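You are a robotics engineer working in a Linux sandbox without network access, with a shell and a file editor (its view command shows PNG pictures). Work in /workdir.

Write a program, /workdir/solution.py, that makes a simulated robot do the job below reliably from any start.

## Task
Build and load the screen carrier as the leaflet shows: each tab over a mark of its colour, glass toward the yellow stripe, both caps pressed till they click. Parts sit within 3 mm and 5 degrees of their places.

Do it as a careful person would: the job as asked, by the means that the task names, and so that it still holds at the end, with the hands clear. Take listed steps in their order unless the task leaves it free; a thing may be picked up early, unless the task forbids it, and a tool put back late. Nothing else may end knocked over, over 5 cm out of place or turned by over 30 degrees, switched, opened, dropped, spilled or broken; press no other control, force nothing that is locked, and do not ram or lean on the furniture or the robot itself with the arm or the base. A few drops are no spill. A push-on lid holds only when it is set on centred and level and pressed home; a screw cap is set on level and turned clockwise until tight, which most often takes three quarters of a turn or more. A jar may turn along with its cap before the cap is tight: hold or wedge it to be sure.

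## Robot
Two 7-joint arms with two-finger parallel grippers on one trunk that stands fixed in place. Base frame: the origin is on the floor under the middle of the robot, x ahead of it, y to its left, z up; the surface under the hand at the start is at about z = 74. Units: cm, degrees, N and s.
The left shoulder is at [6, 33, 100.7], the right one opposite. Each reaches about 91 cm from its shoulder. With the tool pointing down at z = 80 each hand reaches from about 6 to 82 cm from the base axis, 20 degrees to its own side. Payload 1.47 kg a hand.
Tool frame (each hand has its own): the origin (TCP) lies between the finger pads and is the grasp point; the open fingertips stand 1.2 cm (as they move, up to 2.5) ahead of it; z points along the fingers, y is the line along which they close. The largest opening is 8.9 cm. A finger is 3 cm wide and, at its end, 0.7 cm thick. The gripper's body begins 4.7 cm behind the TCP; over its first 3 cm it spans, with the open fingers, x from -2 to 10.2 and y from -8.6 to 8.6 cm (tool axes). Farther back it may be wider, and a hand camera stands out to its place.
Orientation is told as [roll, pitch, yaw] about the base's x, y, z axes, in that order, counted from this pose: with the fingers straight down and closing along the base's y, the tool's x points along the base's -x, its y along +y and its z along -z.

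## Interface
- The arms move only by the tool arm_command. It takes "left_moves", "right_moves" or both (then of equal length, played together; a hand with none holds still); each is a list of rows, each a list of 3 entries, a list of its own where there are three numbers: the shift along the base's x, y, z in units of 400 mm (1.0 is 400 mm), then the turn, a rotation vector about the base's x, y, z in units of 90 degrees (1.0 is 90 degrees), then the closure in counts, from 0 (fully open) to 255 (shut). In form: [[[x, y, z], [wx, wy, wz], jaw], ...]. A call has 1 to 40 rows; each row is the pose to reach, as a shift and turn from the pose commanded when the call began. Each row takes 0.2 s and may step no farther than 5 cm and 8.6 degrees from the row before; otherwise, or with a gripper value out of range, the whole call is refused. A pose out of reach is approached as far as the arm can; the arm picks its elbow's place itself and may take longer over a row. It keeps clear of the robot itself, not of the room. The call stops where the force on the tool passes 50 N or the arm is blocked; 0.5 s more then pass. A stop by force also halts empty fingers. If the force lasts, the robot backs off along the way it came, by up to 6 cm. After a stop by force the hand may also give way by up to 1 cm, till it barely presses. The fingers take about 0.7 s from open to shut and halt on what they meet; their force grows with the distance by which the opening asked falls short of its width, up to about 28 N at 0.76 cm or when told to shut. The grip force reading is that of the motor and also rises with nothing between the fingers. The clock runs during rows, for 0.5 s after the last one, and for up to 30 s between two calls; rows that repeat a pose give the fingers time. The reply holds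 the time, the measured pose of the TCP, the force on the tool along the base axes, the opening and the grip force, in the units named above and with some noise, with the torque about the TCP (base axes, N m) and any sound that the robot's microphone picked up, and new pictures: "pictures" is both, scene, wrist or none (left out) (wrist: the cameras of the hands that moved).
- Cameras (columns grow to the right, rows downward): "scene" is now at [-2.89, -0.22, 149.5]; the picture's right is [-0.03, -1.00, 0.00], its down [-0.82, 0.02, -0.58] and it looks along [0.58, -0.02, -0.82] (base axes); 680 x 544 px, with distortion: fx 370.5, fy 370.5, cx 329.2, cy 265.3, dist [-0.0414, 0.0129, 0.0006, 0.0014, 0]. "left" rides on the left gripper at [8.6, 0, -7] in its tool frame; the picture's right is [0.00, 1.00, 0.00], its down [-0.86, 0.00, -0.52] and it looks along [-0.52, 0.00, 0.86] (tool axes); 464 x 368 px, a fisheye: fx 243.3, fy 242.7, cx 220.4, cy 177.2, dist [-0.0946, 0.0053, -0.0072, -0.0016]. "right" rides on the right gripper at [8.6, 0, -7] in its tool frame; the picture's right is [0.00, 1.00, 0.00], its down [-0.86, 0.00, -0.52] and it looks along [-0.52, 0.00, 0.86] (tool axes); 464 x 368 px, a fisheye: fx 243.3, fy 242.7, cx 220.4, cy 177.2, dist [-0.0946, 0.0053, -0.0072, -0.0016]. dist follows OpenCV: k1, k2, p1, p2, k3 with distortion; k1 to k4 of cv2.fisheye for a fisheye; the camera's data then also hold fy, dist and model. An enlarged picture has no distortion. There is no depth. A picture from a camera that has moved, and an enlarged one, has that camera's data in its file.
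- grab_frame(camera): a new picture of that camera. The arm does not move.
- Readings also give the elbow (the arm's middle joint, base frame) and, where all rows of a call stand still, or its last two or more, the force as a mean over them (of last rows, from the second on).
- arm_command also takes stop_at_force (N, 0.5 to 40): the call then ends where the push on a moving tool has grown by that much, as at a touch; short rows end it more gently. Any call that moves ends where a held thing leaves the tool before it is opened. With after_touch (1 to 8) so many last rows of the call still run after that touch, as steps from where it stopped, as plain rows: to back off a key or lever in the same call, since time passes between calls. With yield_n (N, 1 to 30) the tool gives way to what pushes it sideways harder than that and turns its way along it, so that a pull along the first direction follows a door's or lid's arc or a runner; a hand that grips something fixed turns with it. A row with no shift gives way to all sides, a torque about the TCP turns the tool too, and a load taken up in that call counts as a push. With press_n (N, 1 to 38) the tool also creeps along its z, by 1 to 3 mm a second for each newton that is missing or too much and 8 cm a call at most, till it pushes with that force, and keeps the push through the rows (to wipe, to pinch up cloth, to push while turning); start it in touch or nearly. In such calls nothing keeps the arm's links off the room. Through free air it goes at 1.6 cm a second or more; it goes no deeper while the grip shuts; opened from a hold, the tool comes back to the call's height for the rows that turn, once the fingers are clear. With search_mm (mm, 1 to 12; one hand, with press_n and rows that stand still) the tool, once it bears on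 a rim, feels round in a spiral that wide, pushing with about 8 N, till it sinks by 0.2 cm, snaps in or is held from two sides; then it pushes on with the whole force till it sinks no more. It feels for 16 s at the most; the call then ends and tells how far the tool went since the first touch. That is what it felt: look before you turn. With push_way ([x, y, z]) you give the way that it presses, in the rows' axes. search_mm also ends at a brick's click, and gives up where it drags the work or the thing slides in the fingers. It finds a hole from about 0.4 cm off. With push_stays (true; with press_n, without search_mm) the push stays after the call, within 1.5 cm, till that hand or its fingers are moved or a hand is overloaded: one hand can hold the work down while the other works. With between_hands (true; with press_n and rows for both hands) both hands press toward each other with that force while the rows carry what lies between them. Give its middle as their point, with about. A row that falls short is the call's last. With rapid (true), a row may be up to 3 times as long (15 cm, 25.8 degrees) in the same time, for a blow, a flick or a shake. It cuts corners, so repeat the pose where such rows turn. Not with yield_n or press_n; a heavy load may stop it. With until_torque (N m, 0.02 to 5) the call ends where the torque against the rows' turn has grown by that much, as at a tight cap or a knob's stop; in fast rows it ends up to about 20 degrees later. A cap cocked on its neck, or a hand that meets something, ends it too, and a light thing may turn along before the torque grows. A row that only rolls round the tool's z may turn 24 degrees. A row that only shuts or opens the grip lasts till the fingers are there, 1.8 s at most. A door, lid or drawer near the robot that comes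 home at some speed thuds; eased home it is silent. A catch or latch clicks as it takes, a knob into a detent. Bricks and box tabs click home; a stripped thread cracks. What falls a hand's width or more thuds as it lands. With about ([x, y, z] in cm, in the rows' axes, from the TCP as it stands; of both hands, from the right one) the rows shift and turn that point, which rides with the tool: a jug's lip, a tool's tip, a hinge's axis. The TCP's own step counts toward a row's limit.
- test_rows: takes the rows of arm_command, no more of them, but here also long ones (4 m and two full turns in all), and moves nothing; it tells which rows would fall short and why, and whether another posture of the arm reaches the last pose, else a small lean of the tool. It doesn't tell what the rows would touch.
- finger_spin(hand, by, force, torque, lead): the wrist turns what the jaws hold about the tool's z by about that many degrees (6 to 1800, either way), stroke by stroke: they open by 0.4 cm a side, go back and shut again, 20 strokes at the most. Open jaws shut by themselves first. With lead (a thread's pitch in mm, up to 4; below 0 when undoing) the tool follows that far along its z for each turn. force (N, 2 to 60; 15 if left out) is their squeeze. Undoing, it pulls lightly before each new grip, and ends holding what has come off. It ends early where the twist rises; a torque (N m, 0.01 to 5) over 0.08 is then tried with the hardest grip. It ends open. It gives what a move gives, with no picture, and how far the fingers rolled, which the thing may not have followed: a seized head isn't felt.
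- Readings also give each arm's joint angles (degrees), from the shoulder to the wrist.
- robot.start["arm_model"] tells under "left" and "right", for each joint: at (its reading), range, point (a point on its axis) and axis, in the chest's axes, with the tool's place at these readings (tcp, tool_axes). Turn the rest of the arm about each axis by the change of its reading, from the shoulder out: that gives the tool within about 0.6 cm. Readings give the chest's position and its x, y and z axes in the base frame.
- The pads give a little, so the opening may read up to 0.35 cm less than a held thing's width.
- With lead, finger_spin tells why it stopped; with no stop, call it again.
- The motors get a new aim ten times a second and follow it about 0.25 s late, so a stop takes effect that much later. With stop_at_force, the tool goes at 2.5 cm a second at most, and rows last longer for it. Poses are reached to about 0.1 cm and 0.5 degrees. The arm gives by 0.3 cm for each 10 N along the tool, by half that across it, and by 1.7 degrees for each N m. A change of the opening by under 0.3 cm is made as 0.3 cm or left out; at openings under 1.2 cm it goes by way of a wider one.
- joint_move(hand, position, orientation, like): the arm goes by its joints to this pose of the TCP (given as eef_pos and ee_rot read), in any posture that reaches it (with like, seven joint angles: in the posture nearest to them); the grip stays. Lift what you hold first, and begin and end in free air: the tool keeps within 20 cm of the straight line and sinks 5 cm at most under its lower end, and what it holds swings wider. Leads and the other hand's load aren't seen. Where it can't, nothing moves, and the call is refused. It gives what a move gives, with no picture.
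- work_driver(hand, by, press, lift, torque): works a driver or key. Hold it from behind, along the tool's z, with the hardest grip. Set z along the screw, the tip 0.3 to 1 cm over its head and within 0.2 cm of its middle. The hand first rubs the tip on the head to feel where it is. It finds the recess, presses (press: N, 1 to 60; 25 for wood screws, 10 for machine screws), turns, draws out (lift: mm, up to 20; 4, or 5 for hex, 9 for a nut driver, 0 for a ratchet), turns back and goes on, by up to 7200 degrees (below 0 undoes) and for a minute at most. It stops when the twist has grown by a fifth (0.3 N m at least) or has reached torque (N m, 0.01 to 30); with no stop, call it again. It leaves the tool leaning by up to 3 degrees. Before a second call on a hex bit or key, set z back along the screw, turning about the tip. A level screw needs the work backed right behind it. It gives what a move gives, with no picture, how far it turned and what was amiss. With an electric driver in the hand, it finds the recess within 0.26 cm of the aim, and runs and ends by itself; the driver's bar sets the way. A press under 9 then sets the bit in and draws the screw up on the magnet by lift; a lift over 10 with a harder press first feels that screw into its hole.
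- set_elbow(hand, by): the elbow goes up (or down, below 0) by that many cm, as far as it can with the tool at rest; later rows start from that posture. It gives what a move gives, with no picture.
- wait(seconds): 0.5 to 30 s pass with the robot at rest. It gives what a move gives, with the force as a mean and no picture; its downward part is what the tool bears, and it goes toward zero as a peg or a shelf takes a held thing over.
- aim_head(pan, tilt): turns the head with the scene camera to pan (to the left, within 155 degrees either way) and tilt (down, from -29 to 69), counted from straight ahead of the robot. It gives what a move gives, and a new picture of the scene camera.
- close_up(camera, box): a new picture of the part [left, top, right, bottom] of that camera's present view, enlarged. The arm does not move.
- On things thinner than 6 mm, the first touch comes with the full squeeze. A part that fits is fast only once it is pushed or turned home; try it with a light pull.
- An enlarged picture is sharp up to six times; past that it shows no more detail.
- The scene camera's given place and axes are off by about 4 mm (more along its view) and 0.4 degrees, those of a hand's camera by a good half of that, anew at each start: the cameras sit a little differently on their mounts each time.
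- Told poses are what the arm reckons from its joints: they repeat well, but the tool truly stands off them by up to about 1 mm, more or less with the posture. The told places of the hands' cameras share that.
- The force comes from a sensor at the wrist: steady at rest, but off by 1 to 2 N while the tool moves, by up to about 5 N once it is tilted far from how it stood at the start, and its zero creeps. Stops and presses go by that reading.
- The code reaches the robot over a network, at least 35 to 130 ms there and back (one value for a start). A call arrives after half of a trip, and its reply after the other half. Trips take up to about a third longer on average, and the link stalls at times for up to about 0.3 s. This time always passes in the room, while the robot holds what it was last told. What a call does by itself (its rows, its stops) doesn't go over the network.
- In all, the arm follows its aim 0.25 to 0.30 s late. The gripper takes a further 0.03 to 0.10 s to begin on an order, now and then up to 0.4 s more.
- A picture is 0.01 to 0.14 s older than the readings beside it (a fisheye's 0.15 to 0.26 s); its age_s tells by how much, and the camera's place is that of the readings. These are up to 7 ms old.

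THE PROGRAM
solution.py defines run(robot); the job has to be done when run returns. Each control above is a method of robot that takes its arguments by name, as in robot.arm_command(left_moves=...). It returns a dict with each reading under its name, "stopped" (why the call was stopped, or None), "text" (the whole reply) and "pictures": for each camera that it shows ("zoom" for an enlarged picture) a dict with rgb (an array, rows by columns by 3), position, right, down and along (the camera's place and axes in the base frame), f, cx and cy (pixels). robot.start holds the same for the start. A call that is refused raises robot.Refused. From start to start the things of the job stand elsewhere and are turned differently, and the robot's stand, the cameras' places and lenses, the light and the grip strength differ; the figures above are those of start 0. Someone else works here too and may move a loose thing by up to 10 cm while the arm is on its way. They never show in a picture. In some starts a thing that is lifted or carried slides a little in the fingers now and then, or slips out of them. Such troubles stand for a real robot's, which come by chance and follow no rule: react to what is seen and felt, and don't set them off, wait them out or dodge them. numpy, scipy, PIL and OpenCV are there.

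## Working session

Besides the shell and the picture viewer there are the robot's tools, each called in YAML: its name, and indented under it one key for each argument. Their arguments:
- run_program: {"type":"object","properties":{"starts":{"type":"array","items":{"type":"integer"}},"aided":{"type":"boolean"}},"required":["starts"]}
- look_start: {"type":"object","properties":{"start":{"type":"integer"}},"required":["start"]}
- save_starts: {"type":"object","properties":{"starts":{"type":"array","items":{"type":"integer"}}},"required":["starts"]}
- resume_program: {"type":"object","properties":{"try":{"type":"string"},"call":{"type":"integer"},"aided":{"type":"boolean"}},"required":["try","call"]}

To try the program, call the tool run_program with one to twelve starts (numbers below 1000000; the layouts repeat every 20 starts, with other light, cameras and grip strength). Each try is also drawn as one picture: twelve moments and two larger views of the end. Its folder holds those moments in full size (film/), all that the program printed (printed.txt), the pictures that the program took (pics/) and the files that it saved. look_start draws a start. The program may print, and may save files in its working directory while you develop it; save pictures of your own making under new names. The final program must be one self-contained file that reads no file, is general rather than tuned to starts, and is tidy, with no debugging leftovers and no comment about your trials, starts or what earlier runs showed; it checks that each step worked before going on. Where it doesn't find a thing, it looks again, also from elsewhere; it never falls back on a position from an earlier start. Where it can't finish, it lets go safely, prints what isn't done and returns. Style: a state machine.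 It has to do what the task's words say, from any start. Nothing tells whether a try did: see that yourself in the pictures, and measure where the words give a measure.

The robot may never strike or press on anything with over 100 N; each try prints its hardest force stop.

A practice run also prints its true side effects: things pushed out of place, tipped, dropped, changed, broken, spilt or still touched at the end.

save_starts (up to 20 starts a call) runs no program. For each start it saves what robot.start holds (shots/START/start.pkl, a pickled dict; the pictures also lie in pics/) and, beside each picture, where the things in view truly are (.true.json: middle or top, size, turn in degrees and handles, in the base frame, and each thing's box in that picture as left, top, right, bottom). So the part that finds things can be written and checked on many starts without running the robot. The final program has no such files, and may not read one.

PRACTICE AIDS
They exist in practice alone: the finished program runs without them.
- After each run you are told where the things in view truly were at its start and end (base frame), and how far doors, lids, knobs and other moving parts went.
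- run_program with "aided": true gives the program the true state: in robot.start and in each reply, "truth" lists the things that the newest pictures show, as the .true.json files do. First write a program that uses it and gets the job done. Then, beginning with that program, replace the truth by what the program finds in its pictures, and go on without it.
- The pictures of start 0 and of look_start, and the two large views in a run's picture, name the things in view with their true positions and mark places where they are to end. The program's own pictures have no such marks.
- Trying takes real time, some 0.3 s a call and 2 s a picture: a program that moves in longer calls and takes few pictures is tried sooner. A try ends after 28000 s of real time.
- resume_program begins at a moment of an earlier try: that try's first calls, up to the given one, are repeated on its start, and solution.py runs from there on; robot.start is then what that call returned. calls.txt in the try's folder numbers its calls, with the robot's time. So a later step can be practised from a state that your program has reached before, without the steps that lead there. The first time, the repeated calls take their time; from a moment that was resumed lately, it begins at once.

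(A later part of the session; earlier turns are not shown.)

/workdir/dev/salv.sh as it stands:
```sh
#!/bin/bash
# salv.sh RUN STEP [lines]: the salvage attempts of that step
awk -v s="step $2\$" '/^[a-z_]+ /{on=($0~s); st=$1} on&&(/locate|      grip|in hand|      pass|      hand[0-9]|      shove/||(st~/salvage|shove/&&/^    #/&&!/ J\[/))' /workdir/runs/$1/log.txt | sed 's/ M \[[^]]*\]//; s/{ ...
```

```bash
cd /workdir && for x in "031_start60 8 12" "031_start66 6 8" "031_start67 5 34" "031_start63 4 22"; do echo "== $x"; dev/salv.sh $x; done; grep -A3 "^insert red" runs/031_start63/log.txt | grep saf -c;  awk '/^insert red/{n++} n==1||n==5' runs/031_start63/log.txt | grep -E "stop_at|held truth" | cut -c1-130
```

```text
== 031_start60 8 12
 locate case3 sup 0.73 of 440 at [52.4 -14.5 80.4 -176.9 -0.2 28.1] truth [-0.10 0.06 0.17] tilt 29 own 28
 grip left c21.6 span 0.3 ov 1.3 tip [6.7 -0.1 -0.8] dir [-0.3 -0.4 -0.9] at [44.91 -15.10 82.07] [0.3 -0.0 -0.9]
 #279 l n2 [44.18 -15.07 84.06] [-3.1 -19.6 4.2] F [-0.7 0.0 0.7] o 2.18 
 locate case4 sup 0.66 of 507 at [52.5 -14.6 80.5 -177.1 0.2 27.8] truth [-0.06 -0.02 0.12] tilt 29 own 28
 grip left c21.9 span 0.3 ov 1.5 tip [5.0 -0.1 -0.8] dir [-0.3 -0.4 -0.9] at [46.60 -15.05 82.12] [0.3 -0.0 -0.9]
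 #296 l n2 [45.77 -15.04 84.12] [-2.6 -20.2 4.0] F [-0.3 -0.8 0.2] o 2.18 
 locate case5 sup 0.69 of 454 at [52.4 -14.6 80.5 -177.2 -0.0 27.6] truth [-0.10 0 0.15] tilt 29 own 28
 grip left c21.7 span 0.3 ov 1.5 tip [5.0 -0.1 -0.8] dir [-0.3 -0.4 -0.9] at [46.57 -15.05 82.11] [0.3 -0.0 -0.9]
 #314 l n2 [45.94 -15.07 83.87] [2.8 20.0 -176.5] F [-0.2 -0.5 0.3] o 2.18 
 locate case6 sup 0.71 of 462 at [52.4 -14.5 80.5 -177.1 0.3 28.0] truth [-0.13 -0.02 0.11] tilt 29 own 28
 grip left c27.3 span 0.3 ov 1.9 tip [3.3 -0.1 -0.8] dir [-0.3 -0.4 -0.9] at [48.19 -14.94 82.12] [0.3 -0.0 -0.9]
 #331 l n2 [47.42 -14.87 84.15] [-3.0 -20.1 3.9] F [-0.2 -0.7 0.2] o 2.18 
== 031_start66 6 8
 locate case1 sup 0.84 of 390 at [56.0 -17.9 77.2 -178.4 -0.5 64.5] truth [-0.09 0.02 0.10] tilt 65 own 65
 grip right c40.0 span 0.3 ov 3.1 tip [7.8 0.1 -3.7] dir [-0.7 -0.3 -0.6] at [46.45 -20.47 77.24] [0.7 -0.4 -0.6]
 #156 r n2 [45.03 -19.57 78.36] [-54.9 -4.6 55.6] F [0.4 0.9 1.4] o 2.18 
 locate case2 sup 0.79 of 413 at [55.9 -17.9 77.2 -178.4 -0.0 64.5] truth [-0.10 0.01 0.06] tilt 65 own 64
 grip left c50.9 span 0.3 ov 3.4 tip [7.8 0.1 -3.7] dir [-0.7 -0.3 -0.6] at [46.43 -20.45 77.20] [0.7 -0.4 -0.6]
 #175 l n2 [45.21 -19.72 78.24] [-55.4 -4.8 55.6] F [1.3 -0.4 1.0] o 2.21 
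 locate case3 sup 0.80 of 410 at [55.9 -17.9 77.2 -178.4 -0.1 64.5] truth [-0.10 0.05 0.08] tilt 65 own 64
 grip left c60.2 span 0.3 ov 3.6 tip [7.8 0.1 -3.7] dir [-0.7 -0.3 -0.6] at [46.43 -20.45 77.16] [0.7 -0.4 -0.6]
== 031_start67 5 34
 locate case1 sup 0.54 of 232 at [72.2 -14.6 81.9 88.6 -0.5 2.7] truth [27.36 11.90 0.99] tilt 58 own 3
 locate case2 sup 0.49 of 225 at [72.2 -14.6 81.9 88.3 -0.2 3.3] truth [27.31 12.02 0.94] tilt 58 own 3
 locate case3 sup 0.84 of 95 at [57.8 0.3 89.2 179.1 -36.2 -1.5] truth [-7.29 -12.71 -2.61] tilt 58 own 36
 locate case4 sup 0.64 of 920 at [60.5 15.4 82.2 175.0 20.5 55.0] truth [-0.02 0.05 0.11] tilt 58 own 58
 grip left c8.2 span 7.4 ov 0.0 tip [-5.0 -0.9 -3.7] dir [0.0 -1.0 -0.0] at [65.18 11.05 83.23] [0.3 0.5 -0.8]
 #170 l n2 [65.13 10.66 84.03] [35.1 -20.9 -5.0] F [-4.7 -1.6 10.8] o 0.0 
 #171 l n2 [65.08 10.69 84.06] [35.1 -20.8 -5.0] F [-1.4 0.3 1.1] o 8.8 
 locate case5 sup 0.67 of 467 at [60.6 15.6 82.3 174.1 20.0 54.3] truth [-0.06 0.02 0.02] tilt 57 own 57
 grip left c8.2 span 7.4 ov 0.0 tip [-5.0 -0.9 -3.7] dir [0.0 -1.0 -0.0] at [65.21 11.13 83.23] [0.3 0.6 -0.8]
 #184 l n2 [65.17 10.71 84.03] [-35.6 20.4 174.3] F [-6.5 -1.6 14.1] o 0.0 
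 #185 l n2 [65.16 10.71 84.08] [-35.6 20.3 174.3] F [-1.6 0.3 1.3] o 8.8 
 locate case6 sup 0.70 of 467 at [60.7 15.6 82.3 174.0 20.1 54.0] truth [-0.05 0 0.09] tilt 57 own 56
 grip left c9.5 span 7.4 ov 0.0 tip [-3.1 -0.5 -3.7] dir [0.3 -1.0 -0.0] at [64.05 11.08 83.03] [0.1 0.6 -0.8]
 #198 l n2 [64.10 10.82 83.87] [-34.0 8.2 -177.2] F [-4.2 -1.6 12.6] o 0.0 
 #199 l n2 [64.07 10.82 83.91] [-34.0 8.2 -177.2] F [-1.1 0.3 0.6] o 8.75 
 locate case7 sup 0.47 of 615 at [60.9 18.0 83.3 178.1 0.1 -25.8] truth [0.05 2.66 0.69] tilt 2 own 26
 locate case8 sup 0.69 of 932 at [60.5 16.1 82.7 -179.1 23.0 52.8] truth [-0.01 0.03 0.15] tilt 56 own 56
 grip left c8.3 span 7.4 ov 0.0 tip [-3.3 -0.9 -3.7] dir [0.0 -1.0 -0.0] at [64.05 12.20 83.10] [0.3 0.6 -0.7]
 #221 l n2 [64.00 12.91 84.62] [-39.3 23.7 -178.6] F [-20.1 10.5 32.0] o 4.33 
 locate case9 sup 0.66 of 458 at [59.7 15.0 81.1 175.5 34.7 82.5] truth [-0.04 0.02 -0.01] tilt 84 own 84
 grip right c8.4 span 7.4 ov 0.0 tip [-6.5 -1.3 -3.7] dir [0.3 -1.0 -0.0] at [64.91 10.81 85.62] [0.3 0.1 -0.9]
 #237 r n1 [63.18 10.35 90.26] [6.3 -20.1 -2.2] F [-0.2 1.0 0.1] o 8.75 
 #239 r n2 [64.84 10.68 85.96] [6.6 -20.5 -2.5] F [1.8 1.1 1.3] o 7.47 
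 hand1 0.76/95 moved [-0.1 -0.4 0.1 -0.2 -0.1 0.3] truth [0.01 0.06 -0.26] 0.6
 hand2 0.53/97 moved [-0.5 -2.6 -0.0 -19.4 0.1 -0.7] truth [0.06 -0.18 -0.11] 0.4
 in hand [-7.4 1.7 -3.7 -155.9 0.0 90.0] truth [0 -1.33 -0.12] 0.5 -> hand_over
 pass c0.3 tip [0.0 0.0 -1.7] dir [0.0 0.0 -1.0] A [0.7 0.7 -0.3] B [53.98 0.30 106.74] [0.0 -0.4 -0.9]
 hand3 0.53/95 moved [0.0 -1.2 -0.0 -9.9 0.0 -0.6] truth [0.04 -0.09 -0.10] 0.0
 hand4 0.76/100 moved [-0.0 -1.4 0.1 -9.8 -0.1 -0.2] truth [-0.03 0.10 -0.22] 1.1
 in hand [-7.8 1.7 -3.7 -146.0 0.0 90.0] truth [-0.03 -0.01 -0.15] 0.9 -> hand_over
 pass c0.2 tip [0.0 0.0 -1.7] dir [0.0 0.0 -1.0] A [0.6 0.8 -0.3] B [53.76 0.38 106.66] [0.3 -0.5 -0.8]
 hand5 0.81/118 moved [0.0 -0.2 -0.2 0.0 0.2 -0.8] truth [0.02 0.13 0.06] 0.2
 hand6 0.62/255 moved [0.1 0.1 -0.2 -0.5 -0.2 0.7] truth [-0.09 -0.14 -0.04] 0.9
 in hand [-0.1 -0.0 1.0 -0.0 0.0 0.0] truth [-0.05 0 0.01] 0.4 -> align
== 031_start63 4 22
 locate case1 sup 0.52 of 1100 at [62.6 -28.1 82.9 90.5 -0.3 -28.6] truth [0.15 -0.02 0.03] tilt 25 own 29
 grip right c3.6 span 0.3 ov 0.0 tip [1.7 0.3 -1.2] dir [0.0 0.4 -0.9] at [62.81 -26.41 84.15] [0.1 0.0 -1.0]
 #128 r n1 [62.47 -26.43 89.17] [3.7 0.2 -89.8] F [-0.2 0.4 -0.1] o 2.21 
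 #130 r n2 [62.98 -26.36 84.62] [4.1 0.3 -89.7] F [0.0 0.1 6.1] o 0.56 
 hand1 0.37/105 moved [0.0 -0.1 0.4 0.0 0.3 -0.6] truth [0.14 -0.14 -0.08] -0.0
 hand2 0.64/261 moved [0.2 -0.0 0.3 0.1 1.0 -0.2] truth [-0.17 -0.20 0.10] -0.2
 in hand [1.5 0.0 1.2 180.0 1.0 0.0] truth [-0.17 -0.22 0.10] -0.1 -> align
 hand3 0.37/121 moved [-0.2 -0.0 -0.8 0.1 8.6 -0.5] truth [0.26 -0.12 1.01] -0.1
 hand4 0.60/262 moved [0.1 0.0 0.1 0.2 5.1 0.2] truth [-0.12 -0.21 0.04] -0.3
 in hand [1.3 0.0 1.2 180.0 6.1 0.0] truth [-0.12 -0.17 0.04] -0.1 -> align
 hand5 0.15/121 moved [0.0 0.0 1.0 0.1 10.5 0.0] truth [0.47 -0.16 -0.69] -0.0
 hand6 0.64/263 moved [0.1 0.0 0.2 0.0 5.5 0.2] truth [-0.21 -0.13 0.04] 0.1
 in hand [1.1 0.0 1.2 180.0 11.7 0.0] truth [-0.21 -0.12 0.04] 0.1 -> align
 hand7 0.14/116 moved [0.0 0.0 1.0 0.0 10.5 -0.1] truth [0.46 -0.12 -0.69] 0.2
 hand8 0.62/260 moved [0.1 0.0 0.2 0.0 5.1 0.3] truth [-0.16 -0.09 0.02] -0.1
 in hand [0.9 -0.0 1.0 180.0 16.8 0.0] truth [-0.16 -0.08 0.02] -0.1 -> align
0
    #143 t317 r n24 [65.55 -8.58 89.95] [0.2 -2.5 -90.2] F [-0.3 0.6 -1.5] M [-0.06 -0.01 -0.01] o 0.56 J[-11 54 60 70 -48 81 -44]
      held truth: rel [-0.01 -0.13 0.03] yaw -0.5 tilt 2 own 0
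    #176 t369 r n24 [65.53 -8.41 89.15] [0.2 5.6 -89.9] F [-0.2 0.4 -1.1] M [-0.04 -0.01 -0.01] o 0.56 J[-20 58 68 76 -49 75 -44] 
      held truth: rel [-0.09 -0.15 0.14] yaw -0.1 tilt 2 own 0
```

```bash
cd /workdir && ls && wc -l src/* && cat build.sh && cat src/a_geometry.py src/c_parts.py
```

```text
backup
build.sh
dev
pics
runs
shots
solution.py
src
start0
view
   133 src/a_geometry.py
   327 src/b_vision.py
   120 src/b_volume.py
   249 src/c_parts.py
   253 src/d_arm.py
   201 src/e_plan.py
   152 src/e_rescue.py
   203 src/f_bench.py
   160 src/f_fallen.py
   444 src/g_job.py
  2242 total
#!/bin/bash
cd /workdir
python -c "
import glob
open('solution.py','w').write('\\n\\n\\n'.join(open(f).read().strip() for f in sorted(glob.glob('src/[a-z]_*.py')))+'\\n')"
[ "$1" = final ] || cat dev/tail.py >> solution.py
python -m py_compile solution.py && rm -rf __pycache__ && wc -l solution.py
"""Builds and loads the screen carrier: panels, rails, screens, keeper bar, caps.

Lengths are in cm and angles in degrees. A pose is a 4 x 4 matrix in the robot's base frame.
A part's own frame has x along the part, y across it and its origin in the middle of its top.
The carrier's frame lies on the table under the base's middle, with x away from the stripe.
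"""
import copy
import itertools
import re
from collections import Counter
from contextlib import suppress
from dataclasses import dataclass, field, replace
from functools import cache, cached_property

import cv2
import numpy as np
from scipy import ndimage
from scipy.optimize import linear_sum_assignment
from scipy.spatial.transform import Rotation

TABLE = 74.0
DOWN = np.diag([-1.0, 1.0, -1.0, 1.0])


class Trouble(Exception):
    """A step did not work, and the job cannot go on from here."""


class Dropped(Exception):
    """The part has left the fingers."""


# ---------------------------------------------------------------- poses

def frame(x=0.0, y=0.0, z=0.0, yaw=0.0, pitch=0.0, roll=0.0):
    pose = np.eye(4)
    pose[:3, :3] = Rotation.from_euler("xyz", [roll, pitch, yaw], degrees=True).as_matrix()
    pose[:3, 3] = x, y, z
    return pose


def unframe(pose):
    """The six numbers from which frame() makes this pose."""
    roll, pitch, yaw = Rotation.from_matrix(pose[:3, :3]).as_euler("xyz", degrees=True)
    return np.array([*pose[:3, 3], yaw, pitch, roll])


def stacked(turns, places):
    """Many poses at once."""
    poses = np.tile(np.eye(4), (len(turns), 1, 1))
    poses[:, :3, :3], poses[:, :3, 3] = turns, places
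    return poses


def inverse(pose):
    return np.linalg.inv(pose)


def carry(pose, points):
    """The points, moved by the pose; by each pose, if there are several."""
    return turned(pose, points) + (pose[:3, 3] if pose.ndim == 2 else pose[..., None, :3, 3])


def turned(pose, vectors):
    return np.asarray(vectors, float) @ np.swapaxes(pose[..., :3, :3], -1, -2).copy()


def shifted(pose, by):
    return frame(*by) @ pose


def distance(one, other):
    """Between two poses, seen from above."""
    return np.linalg.norm((one - other)[:2, 3])


def raised(pose, height):
    return shifted(pose, (0.0, 0.0, height))


def levelled(pose, height):
    return frame(*pose[:2, 3], height, heading(pose))


def heading(pose):
    return np.degrees(np.arctan2(pose[1, 0], pose[0, 0]))


def halfway(one, other):
    turn = Rotation.from_matrix([one[:3, :3], other[:3, :3]]).mean().as_matrix()
    return stacked([turn], (one + other)[:3, 3] / 2)[0]


def glide(start, end, pace, rounds=0):
    """Even steps of a tool from one pose to the other, with so many more full turns on the way.

    It turns about the vertical where it points down at both ends, else about its own axis.
    """
    axis = np.array([0.0, 0.0, -1.0]) if max(start[2, 2], end[2, 2]) < -0.7 else start[:3, 2]
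    turn, shift = Rotation.from_matrix(end[:3, :3] @ start[:3, :3].T), (end - start)[:3, 3]
    swing = unit(np.cross(axis, turn.apply(axis))) * np.arccos(np.clip(axis @ turn.apply(axis), -1, 1))
    twist = (Rotation.from_rotvec(-swing) * turn).as_rotvec() + 2 * np.pi * rounds * axis
    count = int(np.ceil(max(0.5, norm(shift) / pace, np.degrees(np.hypot(norm(swing), norm(twist))) / 8.0)))
    shares = np.arange(1, count + 1)[:, None] / count
    turns = (Rotation.from_rotvec(shares * swing) * Rotation.from_rotvec(shares * twist)).as_matrix()
    return list(stacked(turns @ start[:3, :3], start[:3, 3] + shares * shift))


def dot(one, other):
    return np.einsum("...i,...i", one, other)


def norm(vector):
    return np.sqrt(dot(vector, vector))


def unit(vector):
    vector = np.asarray(vector, float)
    return vector / np.maximum(norm(vector), 1e-9)[..., None]


def wrap(angle):
    return (angle + 180.0) % 360.0 - 180.0


def direction(angle):
    return np.array([np.cos(np.radians(angle)), np.sin(np.radians(angle)), 0.0])


def bearing(vector):
    return np.degrees(np.arctan2(vector[1], vector[0]))


# ---------------------------------------------------------------- the things

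SLOTS = np.linspace(-7.2, 7.2, 7)
SLOT_COLOURS = ["green"] * 3 + ["purple"] * 2 + ["red"] * 2
TAB_PLACES = {"green": 5.6, "purple": 3.0, "red": -5.0}
TAB_HEIGHTS = {"green": 1.3, "purple": 1.5, "red": 1.7}
HOLDER_SLOTS = np.linspace(-8.7, 8.7, 7)
PIN_SPACING = 9.4
GROOVE = 8.6
LEAFLET_LEAN = frame(pitch=35.0)
BASE_SIZE = np.array([22.8, 21.0, 1.6])


def box(x, y, low, high, length, width):
    return np.array([x - length / 2, y - width / 2, low]), np.array([x + length / 2, y + width / 2, high])


def grips(offsets, tilts):
    return list(itertools.product(offsets, (0, 180), tilts))


@dataclass(eq=False)
class Kind:
    """The looks of a kind of part and the ways to handle it."""
    name: str
    size: tuple             # length, width and height of its body
    rest: float             # height of its top over the table, where it waits
    patches: list           # for searching by colour
    edges: np.ndarray       # for fitting, seen from above
    blocks: list            # its shape in colours, the most telling last, for finding it however it lies
    extras: list = field(default_factory=list)      # boxes of what stands out from the body
    depth: float = 0.0      # how far the fingers reach down past its top
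    openings: tuple = ()    # of the fingers, to take it and to let it go
    entry: float = 0.0      # how far it slides into its seat
    grips: list = field(default_factory=list)       # offset along it, yaw and tilt of the hand
    turns: tuple = (0,)     # about its upright axis, that leave it the same
    least: float = 0.6      # score from which a search takes it for found

    @property
    def is_screen(self):
        return self in SCREENS.values()

    @property
    def tab(self):
        """Where along a screen its tab stands."""
        return TAB_PLACES[self.name.split()[0]]

    @property
    def headings(self):
        """Those that a search has to try."""
        return [0] if self is CAP else range(0, 360 // len(self.turns), 2)

    @property
    def boxes(self):
        length, width, height = self.size
        return [box(0, 0, -height, 0, length, width)] * (height > 0) + self.extras

    @cached_property
    def skin(self):
        return skin_of(self.blocks)

    @cached_property
    def contour(self):
        return contour_of(self.blocks)


def base_kind():
    length, width, height = BASE_SIZE
    marks = [(colour, u, TAB_PLACES[colour]) for u, colour in zip(SLOTS, SLOT_COLOURS)]
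    patches = [patch(colour, 1.0, u + np.array([-0.4, 0.4]), v + np.array([-1.1, 1.1]), height)
               for colour, u, v in marks]
    patches.append(patch("yellow", 2.0, -10.77, np.linspace(-7, 7, 6), height))
    edges = [outline(rectangle(u, v, height, 1.6, 3.2), colour, wall=False) for colour, u, v in marks]
    edges.append(edge((-10.28, -7.2, height), (-10.28, 7.2, height), "yellow", wall=False))
    edges.append(outline(rectangle(0, 0, height, length, width), "black", spacing=0.7))
    blocks = [("black", *box(0, 0, 0, height, length, width)), ("yellow", *box(-10.77, 0, 1, height + 0.01, 1.0, 14.4)),
              *((colour, *box(u, v, 1, height + 0.01, 1.6, 3.2)) for colour, u, v in marks)]
    return Kind("base", (length, width, 0.0), 0.0, patches, np.vstack(edges), blocks,
                [box(0, 0, 0, height, length, width)])


def panel_kind():
    mouths = [(-10.1, -8.7), *((u - 0.455, u + 0.455) for u in SLOTS), (8.7, 10.1)]
    edges = [edge((-10.6, -0.55, 0), (10.6, -0.55, 0), "blue"),
             edge((10.6, -0.5, 0), (10.6, 0.25, 0), "blue", spacing=0.15),
             edge((-10.6, 0.25, 0), (-10.6, -0.5, 0), "blue", spacing=0.15)]
    for low, high in mouths:
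        edges += [edge((low, -0.08, 0), (low, 0.28, 0), "blue", wall=False),
                  edge((high, 0.28, 0), (high, -0.08, 0), "blue", wall=False)]
    for (_, low), (high, _) in zip(mouths, mouths[1:]):
        edges.append(edge((high, 0.55, -0.45), (low, 0.55, -0.45), "blue"))
    ribs = np.linspace(-8.4, 8.4, 8)
    patches = [patch("blue", 2.0, np.linspace(-10.3, 10.3, 12), -0.3, (0.0, -2.0, -4.5)),
               patch("blue", 1.0, ribs, 0.3, 0.0),
               patch("blue", -1.0, (-11.3, 11.3), -0.2, 0.0),
               patch("blue", -1.0, ribs, (-1.1, 1.1), 0.0)]
    cuts = np.sort([-10.6, -9.85, -8.95, *(SLOTS - 0.2), *(SLOTS + 0.2), 8.95, 9.85, 10.6])
    blocks = [block("blue", (-10.6, 10.6), (-0.55, -0.05), (-6.6, 0)),
              *(block("blue", rib, (-0.05, 0.55), (-5.5, -0.2)) for rib in cuts.reshape(-1, 2))]
    return Kind("side panel", (21.2, 1.1, 6.6), 7.1, patches, np.vstack(edges), blocks, depth=3.2,
                openings=(2.3, 2.1), entry=1.1, grips=grips((0.0, -2.5, 2.5), (0, 10, 20, 30)))


def rail_kind():
    edges = [outline(rectangle(0, 0, 0, 20.0, 0.81), "orange"),
             edge((10, -0.3, 0), (10, 0.3, 0), "orange", spacing=0.1),
             edge((-10, 0.3, 0), (-10, -0.3, 0), "orange", spacing=0.1)]
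    along = np.linspace(-9.6, 9.6, 10)
    patches = [patch("orange", 2.0, along, 0.0, (0.0, -1.0, -2.0)),
               patch("orange", -1.0, (-10.6, 10.6), 0.0, 0.0),
               patch("orange", -1.0, along, (-0.9, 0.9), 0.0)]
    blocks = [block("plain", (-0.3, 0.3), (-0.3, 0.3), (0, 2.1)), block("orange", (-10, 10), (-0.4, 0.4), (-2.05, 0)),
              *(block("orange", foot, (-0.4, 0.4), (-3.5, -2.05)) for foot in ((-10, -8.92), (-8.28, 8.28), (8.92, 10)))]
    return Kind("cross rail", (20.0, 0.8, 3.5), 4.0, patches, np.vstack(edges), blocks,
                [box(0, 0, 0, 2.1, 0.9, 0.9)], depth=2.2, openings=(2.2, 1.7), entry=1.4,
                grips=grips((1.0, 3.5, 5.5), (0, 10, 20, 30)), turns=(0, 180), least=0.55)


def screen_kind(colour):
    place, top = TAB_PLACES[colour], TAB_HEIGHTS[colour]
    corners = np.array([(place - 1.1, 0.19, 0.1), (place - 1.1, 0.19, top),
                        (place + 1.1, 0.19, top), (place + 1.1, 0.19, 0.1)])
    edges = [edge(*ends[::side], colour, wall=False, spacing=0.2, normal=(0, -side, 0))
             for ends in zip(corners[1:], corners) for side in (-1, 1)]
    patches = [patch(colour, 2.0, place + np.array([-0.7, 0.0, 0.7]), 0.2, (0.3, top - 0.4)),
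               patch(colour, -1.0, place + np.array([-1.6, 1.6]), 0.2, (0.3, top - 0.4))]
    blocks = [block("black", (-8.2, 8.2), (-0.15, 0.15), (-7.4, 0)),
              block("plain", (-8.05, 8.05), (-0.16, -0.15), (-7.25, -0.15)),
              block("orange", (-7.25, 3.75), (-0.17, -0.16), (-2.85, -1.55)),
              block(colour, (place - 1.1, place + 1.1), (0.15, 0.19), (-1.25, top))]
    return Kind(f"{colour} screen", (16.4, 0.3, 7.4), 8.0, patches, np.vstack(edges), blocks,
                [box(place, 0.19, 0, top, 2.2, 0.1)], depth=1.7, openings=(1.5, 0.95), entry=5.5,
                grips=grips((0.0, -0.3, 0.3, -2.0, 2.0), (0, 10, 20)))


def bar_kind():
    edges = [outline(rectangle(0, 0, 0, 22.0, 2.4), "any"),
             edge((11, -1, 0), (11, 1, 0), "any", spacing=0.2),
             edge((-11, 1, 0), (-11, -1, 0), "any", spacing=0.2)]
    edges += [outline(circle(x, 0, 0, 0.515)[::-1], "any", wall=False) for x in (-PIN_SPACING, PIN_SPACING)]
    along = np.linspace(-10.5, 10.5, 8)
    patches = [patch("grey", 3.0, along, (-0.7, 0.7), 0.0),
               patch("table", 1.0, along, (-2.4, 2.4), -0.5),
               patch("grey", -1.0, along, (-2.0, 2.0), -0.5),
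               patch("grey", -0.7, (-11.8, 11.8), (-0.5, 0.5), -0.5)]
    blocks = [block("grey", (-11, 11), (-1.2, 1.2), (-1, 0))]
    return Kind("keeper bar", (22.0, 2.4, 1.0), 1.0, patches, np.vstack(edges), blocks, depth=0.88,
                openings=(4.0, 3.1), entry=2.1, grips=grips((-3.0,), (0, 10, 20, 30)), turns=(0, 180), least=0.75)


def cap_kind():
    def ring(tint, weight, radius, z):
        return tint, weight / 8, np.array(circle(0, 0, z, radius, 8))

    patches = [ring("white", 2.0, 0.6, 0.0), ring("white", -1.0, 1.6, 0.0), ring("table", 1.0, 2.4, -0.8)]
    return Kind("cap", (2.2, 2.2, 1.7), 1.7, patches, outline(circle(0, 0, -0.12, 1.085, 16), "white", wall=False),
                [block("white", (-0.98, 0.98), (-0.98, 0.98), (-1.7, 0))], depth=1.55, openings=(4.0, 3.2), entry=1.1, grips=grips((0.0, -0.75, 0.75), (0, 15, 30, 40)), turns=range(0, 360, 15), least=0.88)


def holder_kind():
    """The screens' holder, with x along the screens. Its patches are those of a full one."""
    along = np.linspace(-7.5, 7.5, 5)
    patches = [patch("dark", 3.0, along, HOLDER_SLOTS, 7.8),
               patch("table", -1.0, (-8.6, 8.6), np.linspace(-10.3, 10.3, 5), 2.2),
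               patch("table", -1.0, along, (-10.3, 10.3), 2.2),
               patch("dark", -1.0, (-9.4, 9.4), HOLDER_SLOTS, 7.8),
               patch("dark", -1.0, along, (-10.2, 10.2), 7.8),
               patch("table", 1.0, (-10.0, 10.0), np.linspace(-10, 10, 5), 0.0),
               patch("table", 1.0, along, (-11.8, 11.8), 0.0)]
    for colour, place in TAB_PLACES.items():
        tabs = [side * place + x for side in (-1, 1) for x in (-0.8, 0.8)]
        patches += [patch(colour, 5.0, tabs, HOLDER_SLOTS, 8.8),
                    patch(colour, -5.0, tabs, HOLDER_SLOTS + 1.45, 8.8)]
    return Kind("screen holder", (18.0, 21.5, 0.0), 0.0, patches,
                outline(rectangle(0, 0, 2.2, 18.0, 21.5), "any", spacing=0.7),
                [("white", *box(0, 0, 0, 2.2, 18.0, 21.5))], [box(0, 0, 0, 2.2, 18.0, 21.5)])


def leaflet_kind():
    """The leaflet's board, told by the two large drawings at its foot. It leans back."""
    paper = (-18.0, -14.2, -5.8, -2.0, 2.0, 5.0, 15.5, 18.0)
    patches = [patch("dark", 2.0, 0.0, (-12.5, -11.0, -9.0, -7.5, 9.0, 10.5), (2.2, 4.0, 6.0)),
               patch("dark", -2.0, 0.0, paper, (2.2, 4.0, 6.0)),
               patch("table", -2.0, 0.0, paper, (0.6, 4.0, 6.0)),
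               patch("table", 1.0, 0.0, paper, -1.5)]
    patches = [(tint, weight, carry(LEAFLET_LEAN, points).round(2)) for tint, weight, points in patches]
    return Kind("leaflet", (0.0, 42.0, 0.0), 0.0, patches, np.zeros((0, 16)),
                [("any", *box(6.5, 0, 0, 33.0, 10.0, 42.0))], [box(5.0, 0, 0, 33.0, 10.0, 42.0)])


def obstacle_kind(name, *blocks):
    """A thing that is only known as an obstacle; its first block encloses it."""
    return Kind(name, (0.0, 0.0, 0.0), 0.0, [], np.zeros((0, 16)), list(blocks), [blocks[0][1:]])


BASE, HOLDER, LEAFLET = base_kind(), holder_kind(), leaflet_kind()
RACK = obstacle_kind("rack", block("grey", (-11.3, 11.3), (-7.5, 7.5), (0.0, 1.5)))
GROUND = obstacle_kind("table", block("plain", (-200, 200), (-200, 200), (TABLE - 50, TABLE)),
                       block("table", (38, 100), (-59, 59), (TABLE - 50, TABLE + 0.01)))
PANEL, RAIL, BAR, CAP = panel_kind(), rail_kind(), bar_kind(), cap_kind()
SCREENS = {colour: screen_kind(colour) for colour in TAB_PLACES}


@dataclass(eq=False)
class Part:
    """A part and its pose: in the robot's frame while it is loose, else in that of what bears it."""
    kind: Kind
    pose: np.ndarray


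def boxes_of(parts, pose=np.eye(4)):
    return [(pose @ part.pose, *each) for part in parts for each in part.kind.boxes]


def blocks_of(parts):
    return [(part.pose, *each) for part in parts for each in part.kind.blocks]


def edges_of(parts):
    return np.vstack([moved_edges(part.kind.edges, part.pose) for part in parts])


def patches_of(parts):
    return [(tint, weight, carry(part.pose, points).round(2))
            for part in parts for tint, weight, points in part.kind.patches]


def screens_in_holder(picture, holder):
    """Reads each slot's colour and which way its screen faces from the tabs."""
    screens = []
    for slot, turn, kind in itertools.product(HOLDER_SLOTS, (0, 180), SCREENS.values()):
        pose = frame(0.0, slot, kind.rest, turn)
        tint, _, points = kind.patches[0]
        share = lookup(picture.tint(tint), picture.project(carry(holder @ pose, points))[None]).mean()
        screens.append((share, Part(kind, pose)))
    best = [max(screens[k:k + 6], key=lambda pair: pair[0]) for k in range(0, len(screens), 6)]
    return [part for share, part in best if share > 0.25]


def leaflet_steps():
    """The parts in the leaflet's order, each with its pose in the finished carrier."""
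    return ([Part(PANEL, frame(0, 8.35, 7.13, 180)), Part(PANEL, frame(0, -8.35, 7.13))]
            + [Part(RAIL, frame(u, 0, 9.3, 90)) for u in (PIN_SPACING, -PIN_SPACING)]
            + [Part(SCREENS[colour], frame(u, 0, 9.0, 90))
               for u, colour in zip(SLOTS[::-1], SLOT_COLOURS[::-1])]
            + [Part(BAR, frame(0, 0, 10.3))]
            + [Part(CAP, frame(u, 0, 12.0)) for u in (PIN_SPACING, -PIN_SPACING)])
```

```bash
cd /workdir && cat src/d_arm.py
```

```text
# ---------------------------------------------------------------- arms

SHOULDERS = {"left": np.array([6.0, 33.0, 100.7]), "right": np.array([6.0, -33.0, 100.7])}
UPPER_ARM, FOREARM, FOREARM_BEND = 29.77, 35.11, np.radians(12.75)
WRIST_BACK, WRIST_ASIDE = 24.7, 7.6
STRETCH = 64.2
IMPOSSIBLE = 100.0
FULL_OPENING, SHUT = 8.89, 255
FINGERTIP = 2.5
CAMERA = np.array([8.6, 0.0, -7.0])
CLEAR_HEIGHT = TABLE + 12.6


def posture(hand, tools):
    """With the elbow up: shoulder-to-wrist distance, wrist bend, and wrist roll (0 to 360)."""
    reach, along, across = tools[..., :3, 3] - SHOULDERS[hand], tools[..., :3, 2], tools[..., :3, 0]
    forearm = unit(reach * (1, 1, 0))
    for _ in range(4):
        aside = unit(forearm - along * dot(forearm, along)[..., None])
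        span = reach - WRIST_BACK * along - WRIST_ASIDE * aside
        stretch = norm(span)
        cosine = (stretch ** 2 + FOREARM ** 2 - UPPER_ARM ** 2) / (2 * stretch * FOREARM)
        slope = (np.arcsin(span[..., 2] / stretch) - np.arccos(np.clip(cosine, -1, 1)) - FOREARM_BEND)[..., None]
        forearm = np.cos(slope) * unit(span * (1, 1, 0)) + np.sin(slope) * (0, 0, 1)
    bend = np.degrees(np.arccos(np.clip(dot(forearm, along), -1, 1)))
    roll = np.degrees(np.arctan2(dot(np.cross(aside, across), along), -dot(aside, across))) % 360.0
    return stretch, bend, roll


def strain(hand, tools):
    """How awkward tool poses are for the arm; IMPOSSIBLE or more if it can't take them."""
    stretch, bend, roll = posture(hand, tools)
    room = np.minimum(roll, 360.0 - roll)
    beyond = np.maximum(0.0, np.max([stretch - STRETCH, (18.0 - bend) / 5, (12.0 - room) / 5], axis=0))
    return (np.maximum(0.0, stretch - 63.0) + np.maximum(0.0, 30.0 - bend) / 6
            + (np.maximum(0.0, 45.0 - room) / 18) ** 2 + IMPOSSIBLE * (beyond + (beyond > 0)))


def within_reach(hand, tool, limit=STRETCH):
    """The pose, drawn level toward the shoulder until the arm reaches it."""
    for _ in range(8):
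        excess = posture(hand, tool)[0] - limit
        if excess <= 0:
            break
        tool = shifted(tool, unit((SHOULDERS[hand] - tool[:3, 3]) * (1, 1, 0)) * (excess + 0.02))
    return tool


def fingertip(opening):
    """How far the fingertips stand ahead of the tool point."""
    return np.interp(opening, (2.4, 6.8, FULL_OPENING), (FINGERTIP, 1.9, 1.2))


def hand_boxes(tools, opening):
    """Wrist, body, camera, linkage and fingers, at one or many poses and openings."""
    boxes = [(tools, *box(0.0, 0.0, -28.0, -14.0, 10.0, 10.0)), (tools, *box(0.0, 0.0, -14.0, -6.5, 8.5, 11.0)),
             (tools, *box(7.7, 0.0, -10.0, -4.7, 7.0, 6.0)), (tools, *box(0.0, 0.0, -8.0, -4.0, 4.0, 15.0))]
    for side in (-1, 1):
        tips = tools.copy()
        tips[..., :3, 3] += (tools[..., :3, 1].T * side * opening / 2 + tools[..., :3, 2].T * fingertip(opening)).T
        boxes += [(tips, *box(0.0, side * thickness / 2, low, high, 3.0, thickness))
                  for thickness, low, high in ((0.9, -0.6, -0.3), (1.55, -2.0, -0.6), (2.6, -5.5, -2.0))]
    return boxes


def gripper_boxes(opening):
    """What the gripper hides from its own camera, as boxes in the tool's frame."""
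    half, tip = opening / 2, fingertip(opening)
    boxes = [box(0.0, 0.0, -8.0, -4.6, 8.8, 13.0)]
    for side in (-1, 1):
        boxes += [box(0.0, side * (half + 0.8), tip - 4.3, tip + 0.25, 3.5, 1.75),
                  box(0.0, side * (0.8 * half + 1.5), -5.0, tip - 3.6, 4.0, 0.4 * half + 2.8),
                  box(0.0, side * 5.0, -5.0, -3.3, 4.0, 7.2)]
    return boxes


def steps(way, pace):
    return [pose for start, end in zip(way, way[1:]) for pose in glide(start, end, pace)]


class Arm:
    """One arm with its gripper and camera. It keeps track of the pose that was last commanded."""

    def __init__(self, link, hand):
        self.link, self.hand = link, hand
        self.jaw = 0
        self.aim = self.pose
        self.load = None    # the part that it holds, with its pose in the tool's frame
        self.camera_correction = np.eye(4)

    def look(self):
        data = self.link.call("grab_frame", camera=self.hand)["pictures"][self.hand]
        return Picture(data, self.camera_correction).behind([(self.pose, *each) for each in gripper_boxes(self.opening)])

    def reading(self, name):
        return self.link.readings[f"{self.hand}_{name}"]

    @property
    def pose(self):
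        roll, pitch, yaw = self.reading("ee_rot")
        return frame(*self.reading("eef_pos"), yaw, pitch, roll) @ DOWN

    @property
    def opening(self):
        return self.reading("opening")

    @property
    def force(self):
        return np.array(self.reading("wrist_force"))

    @property
    def twisted(self):
        """Whether the shoulder has turned so far that it will soon be at its end."""
        return max(np.abs(self.reading("joint angles"))[[0, 2]]) > 140.0

    @property
    def roll(self):
        """Of the wrist, from 0 to 360."""
        return 180.0 + self.reading("joint angles")[6] * np.sign(SHOULDERS[self.hand][1])

    def play(self, poses, **options):
        """Sends the poses as rows. Returns why the arm stopped, or None."""
        while poses:
            rows = []
            for tool in poses[:40]:
                turn = Rotation.from_matrix(tool[:3, :3] @ self.aim[:3, :3].T).as_rotvec(degrees=True)
                if np.linalg.norm(turn) > 170.0:
                    break
                shift = tool[:3, 3] - self.aim[:3, 3]
                rows.append([(shift / 40.0).tolist(), (turn / 90.0).tolist(), self.jaw])
            way, poses = [self.aim, *poses[:len(rows)]], poses[len(rows):]
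            reply = self.link.call("arm_command", **{f"{self.hand}_moves": rows}, **options)
            self.aim, stopped = way[-1], reply["stopped"]
            if not stopped and "out of reach" in reply["text"] and not self.is_at(self.aim):
                stopped = "out of reach"
            if stopped and "row's line" in stopped:
                start, end = min(zip(way, way[1:]), key=lambda row: self.error(row[1])[0])
                line = unit((end - start)[:3, 3])
                self.aim = shifted(end, line * ((self.pose - end)[:3, 3] @ line))
            elif stopped or "press_n" in options:
                self.aim = self.pose
            if stopped and "left the tool" in stopped and self.load:
                raise Dropped
            if stopped:
                return stopped
        return None

    def set_jaw(self, opening):
        self.jaw = int(round(SHUT * (1 - min(opening, FULL_OPENING) / FULL_OPENING)))

    def grip(self, opening, by=(0.0, 0.0, 0.0)):
        """Sets the opening (0 squeezes), with a small shift of the tool if asked."""
        self.set_jaw(opening)
        self.play([shifted(self.aim, by)] * 2)

    def pinches(self, span, slack=0.16):
        """Whether the fingers have stopped on something of that width."""
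        return -0.24 - 0.03 * span < self.opening - span < slack

    def move(self, *waypoints, pace=3.0, rest=1, **options):
        poses = steps([self.aim, *waypoints], pace)
        return self.play(poses + poses[-1:] * rest, **options)

    def feel(self, *waypoints, force, pace=0.5):
        """Moves slowly through the poses. Tells whether it met that force on the way."""
        return self.move(*waypoints, pace=pace, rest=0, stop_at_force=force) is not None

    def error(self, tool):
        """Distance and angle from the measured pose to this one."""
        turn = Rotation.from_matrix(tool[:3, :3] @ self.pose[:3, :3].T).magnitude()
        return np.linalg.norm(tool[:3, 3] - self.pose[:3, 3]), np.degrees(turn)

    def is_at(self, tool):
        apart, angle = self.error(tool)
        return apart < 0.5 and angle < 2.0

    def settle(self, tool):
        """Trims the pose in free air. Moves go by steps of 0.1 cm and 0.5 degrees, so less is left."""
        shift = (tool - self.pose)[:3, 3]
        turn = Rotation.from_matrix(tool[:3, :3] @ self.pose[:3, :3].T).as_rotvec(degrees=True)
        shift, turn = shift * (np.abs(shift) > 0.07), turn * (np.abs(turn) > 0.35)
        if shift.any() or turn.any():
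            trimmed = shifted(self.aim, shift)
            trimmed[:3, :3] = Rotation.from_rotvec(turn, degrees=True).as_matrix() @ trimmed[:3, :3]
            self.move(trimmed, rest=0)
        self.aim = tool

    def lifted(self, tool, clear, limit=STRETCH):
        """The pose, raised till the hand and its load are over that height, and within reach."""
        boxes = hand_boxes(tool, 0.0) + (boxes_of([self.load], tool) if self.load else [])
        return within_reach(self.hand, raised(tool, max(0.0, clear - corners_of(boxes)[:, 2].min())), limit)

    def route(self, tool, clear):
        """Up, across and down to the pose, with the wrist rolling the way that it has room for."""
        up, over = self.lifted(self.aim, clear), self.lifted(tool, clear)
        rolls = np.unwrap([self.roll, *posture(self.hand, np.array(glide(up, over, 3.0)))[2]], period=360.0)
        across = [self.lifted(pose, clear, STRETCH + 0.3) for pose in glide(up, over, 3.0, rolls[-1] // 360)]
        return glide(self.aim, up, 3.0) + steps([up, *across], 4.5) + glide(over, tool, 3.0)

    def travel(self, tool, opening=None, clear=CLEAR_HEIGHT):
        """Goes to the pose, over everything on the table."""
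        if opening is not None:
            self.set_jaw(opening)
        if abs(self.reading("joint angles")[2]) > 40.0 and not self.load:
            self.link.call("set_elbow", hand=self.hand, by=20.0)
        for attempt in range(3):
            near = distance(tool, self.pose) < 1.5 and self.error(tool)[1] < 5.0
            poses = glide(self.aim, tool, 3.0) if near else self.route(tool, clear + 3.0 * attempt)
            stopped = self.play(poses + poses[-1:] * 2)
            if self.is_at(tool) and (attempt or not self.twisted):
                return
            self.aim = self.pose
            if self.twisted or attempt and stopped == "out of reach":
                self.unwind(self.lifted(tool, clear + 8.0))
        raise Trouble(f"the {self.hand} arm does not get to where it is needed")

    def unwind(self, tool):
        """Takes a fresh posture at this pose, going by the joints."""
        self.move(within_reach(self.hand, raised(self.aim, max(0.0, tool[2, 3] - self.aim[2, 3]))))
        x, y, z, yaw, pitch, roll = unframe(tool @ DOWN).tolist()
        side = 1.0 if self.hand == "left" else -1.0
        _, bend, wrist = posture(self.hand, tool)
        like = [-side * bearing(tool[:3, 3] - SHOULDERS[self.hand]), 20.0, 0.0, 100.0, 0.0, bend,
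                side * (wrist - 180.0)]
        try:
            self.link.call("joint_move", hand=self.hand, position=[x, y, z],
                           orientation=[roll, pitch, yaw], like=[float(v) for v in like])
        except self.link.robot.Refused:
            pass
        self.aim = self.pose

    def park(self, clear=CLEAR_HEIGHT):
        side = np.sign(SHOULDERS[self.hand][1])
        place = frame(36.0, 57.0 * side, 102.0, 180.0 + 40.0 * side) @ DOWN
        if distance(self.pose, place) > 1.0:
            self.travel(self.lifted(place, clear), clear=clear)


class Link:
    """The connection to the robot, with its newest readings and the sounds that it has heard."""

    def __init__(self, robot):
        self.robot = robot
        self.readings = dict(robot.start)
        self.sounds = []

    def call(self, control, **arguments):
        reply = getattr(self.robot, control)(**arguments)
        self.readings.update(reply)
        self.sounds += re.findall(r"\w+", " ".join(re.findall(r"heard:(.*)", reply["text"])))
        return reply
```

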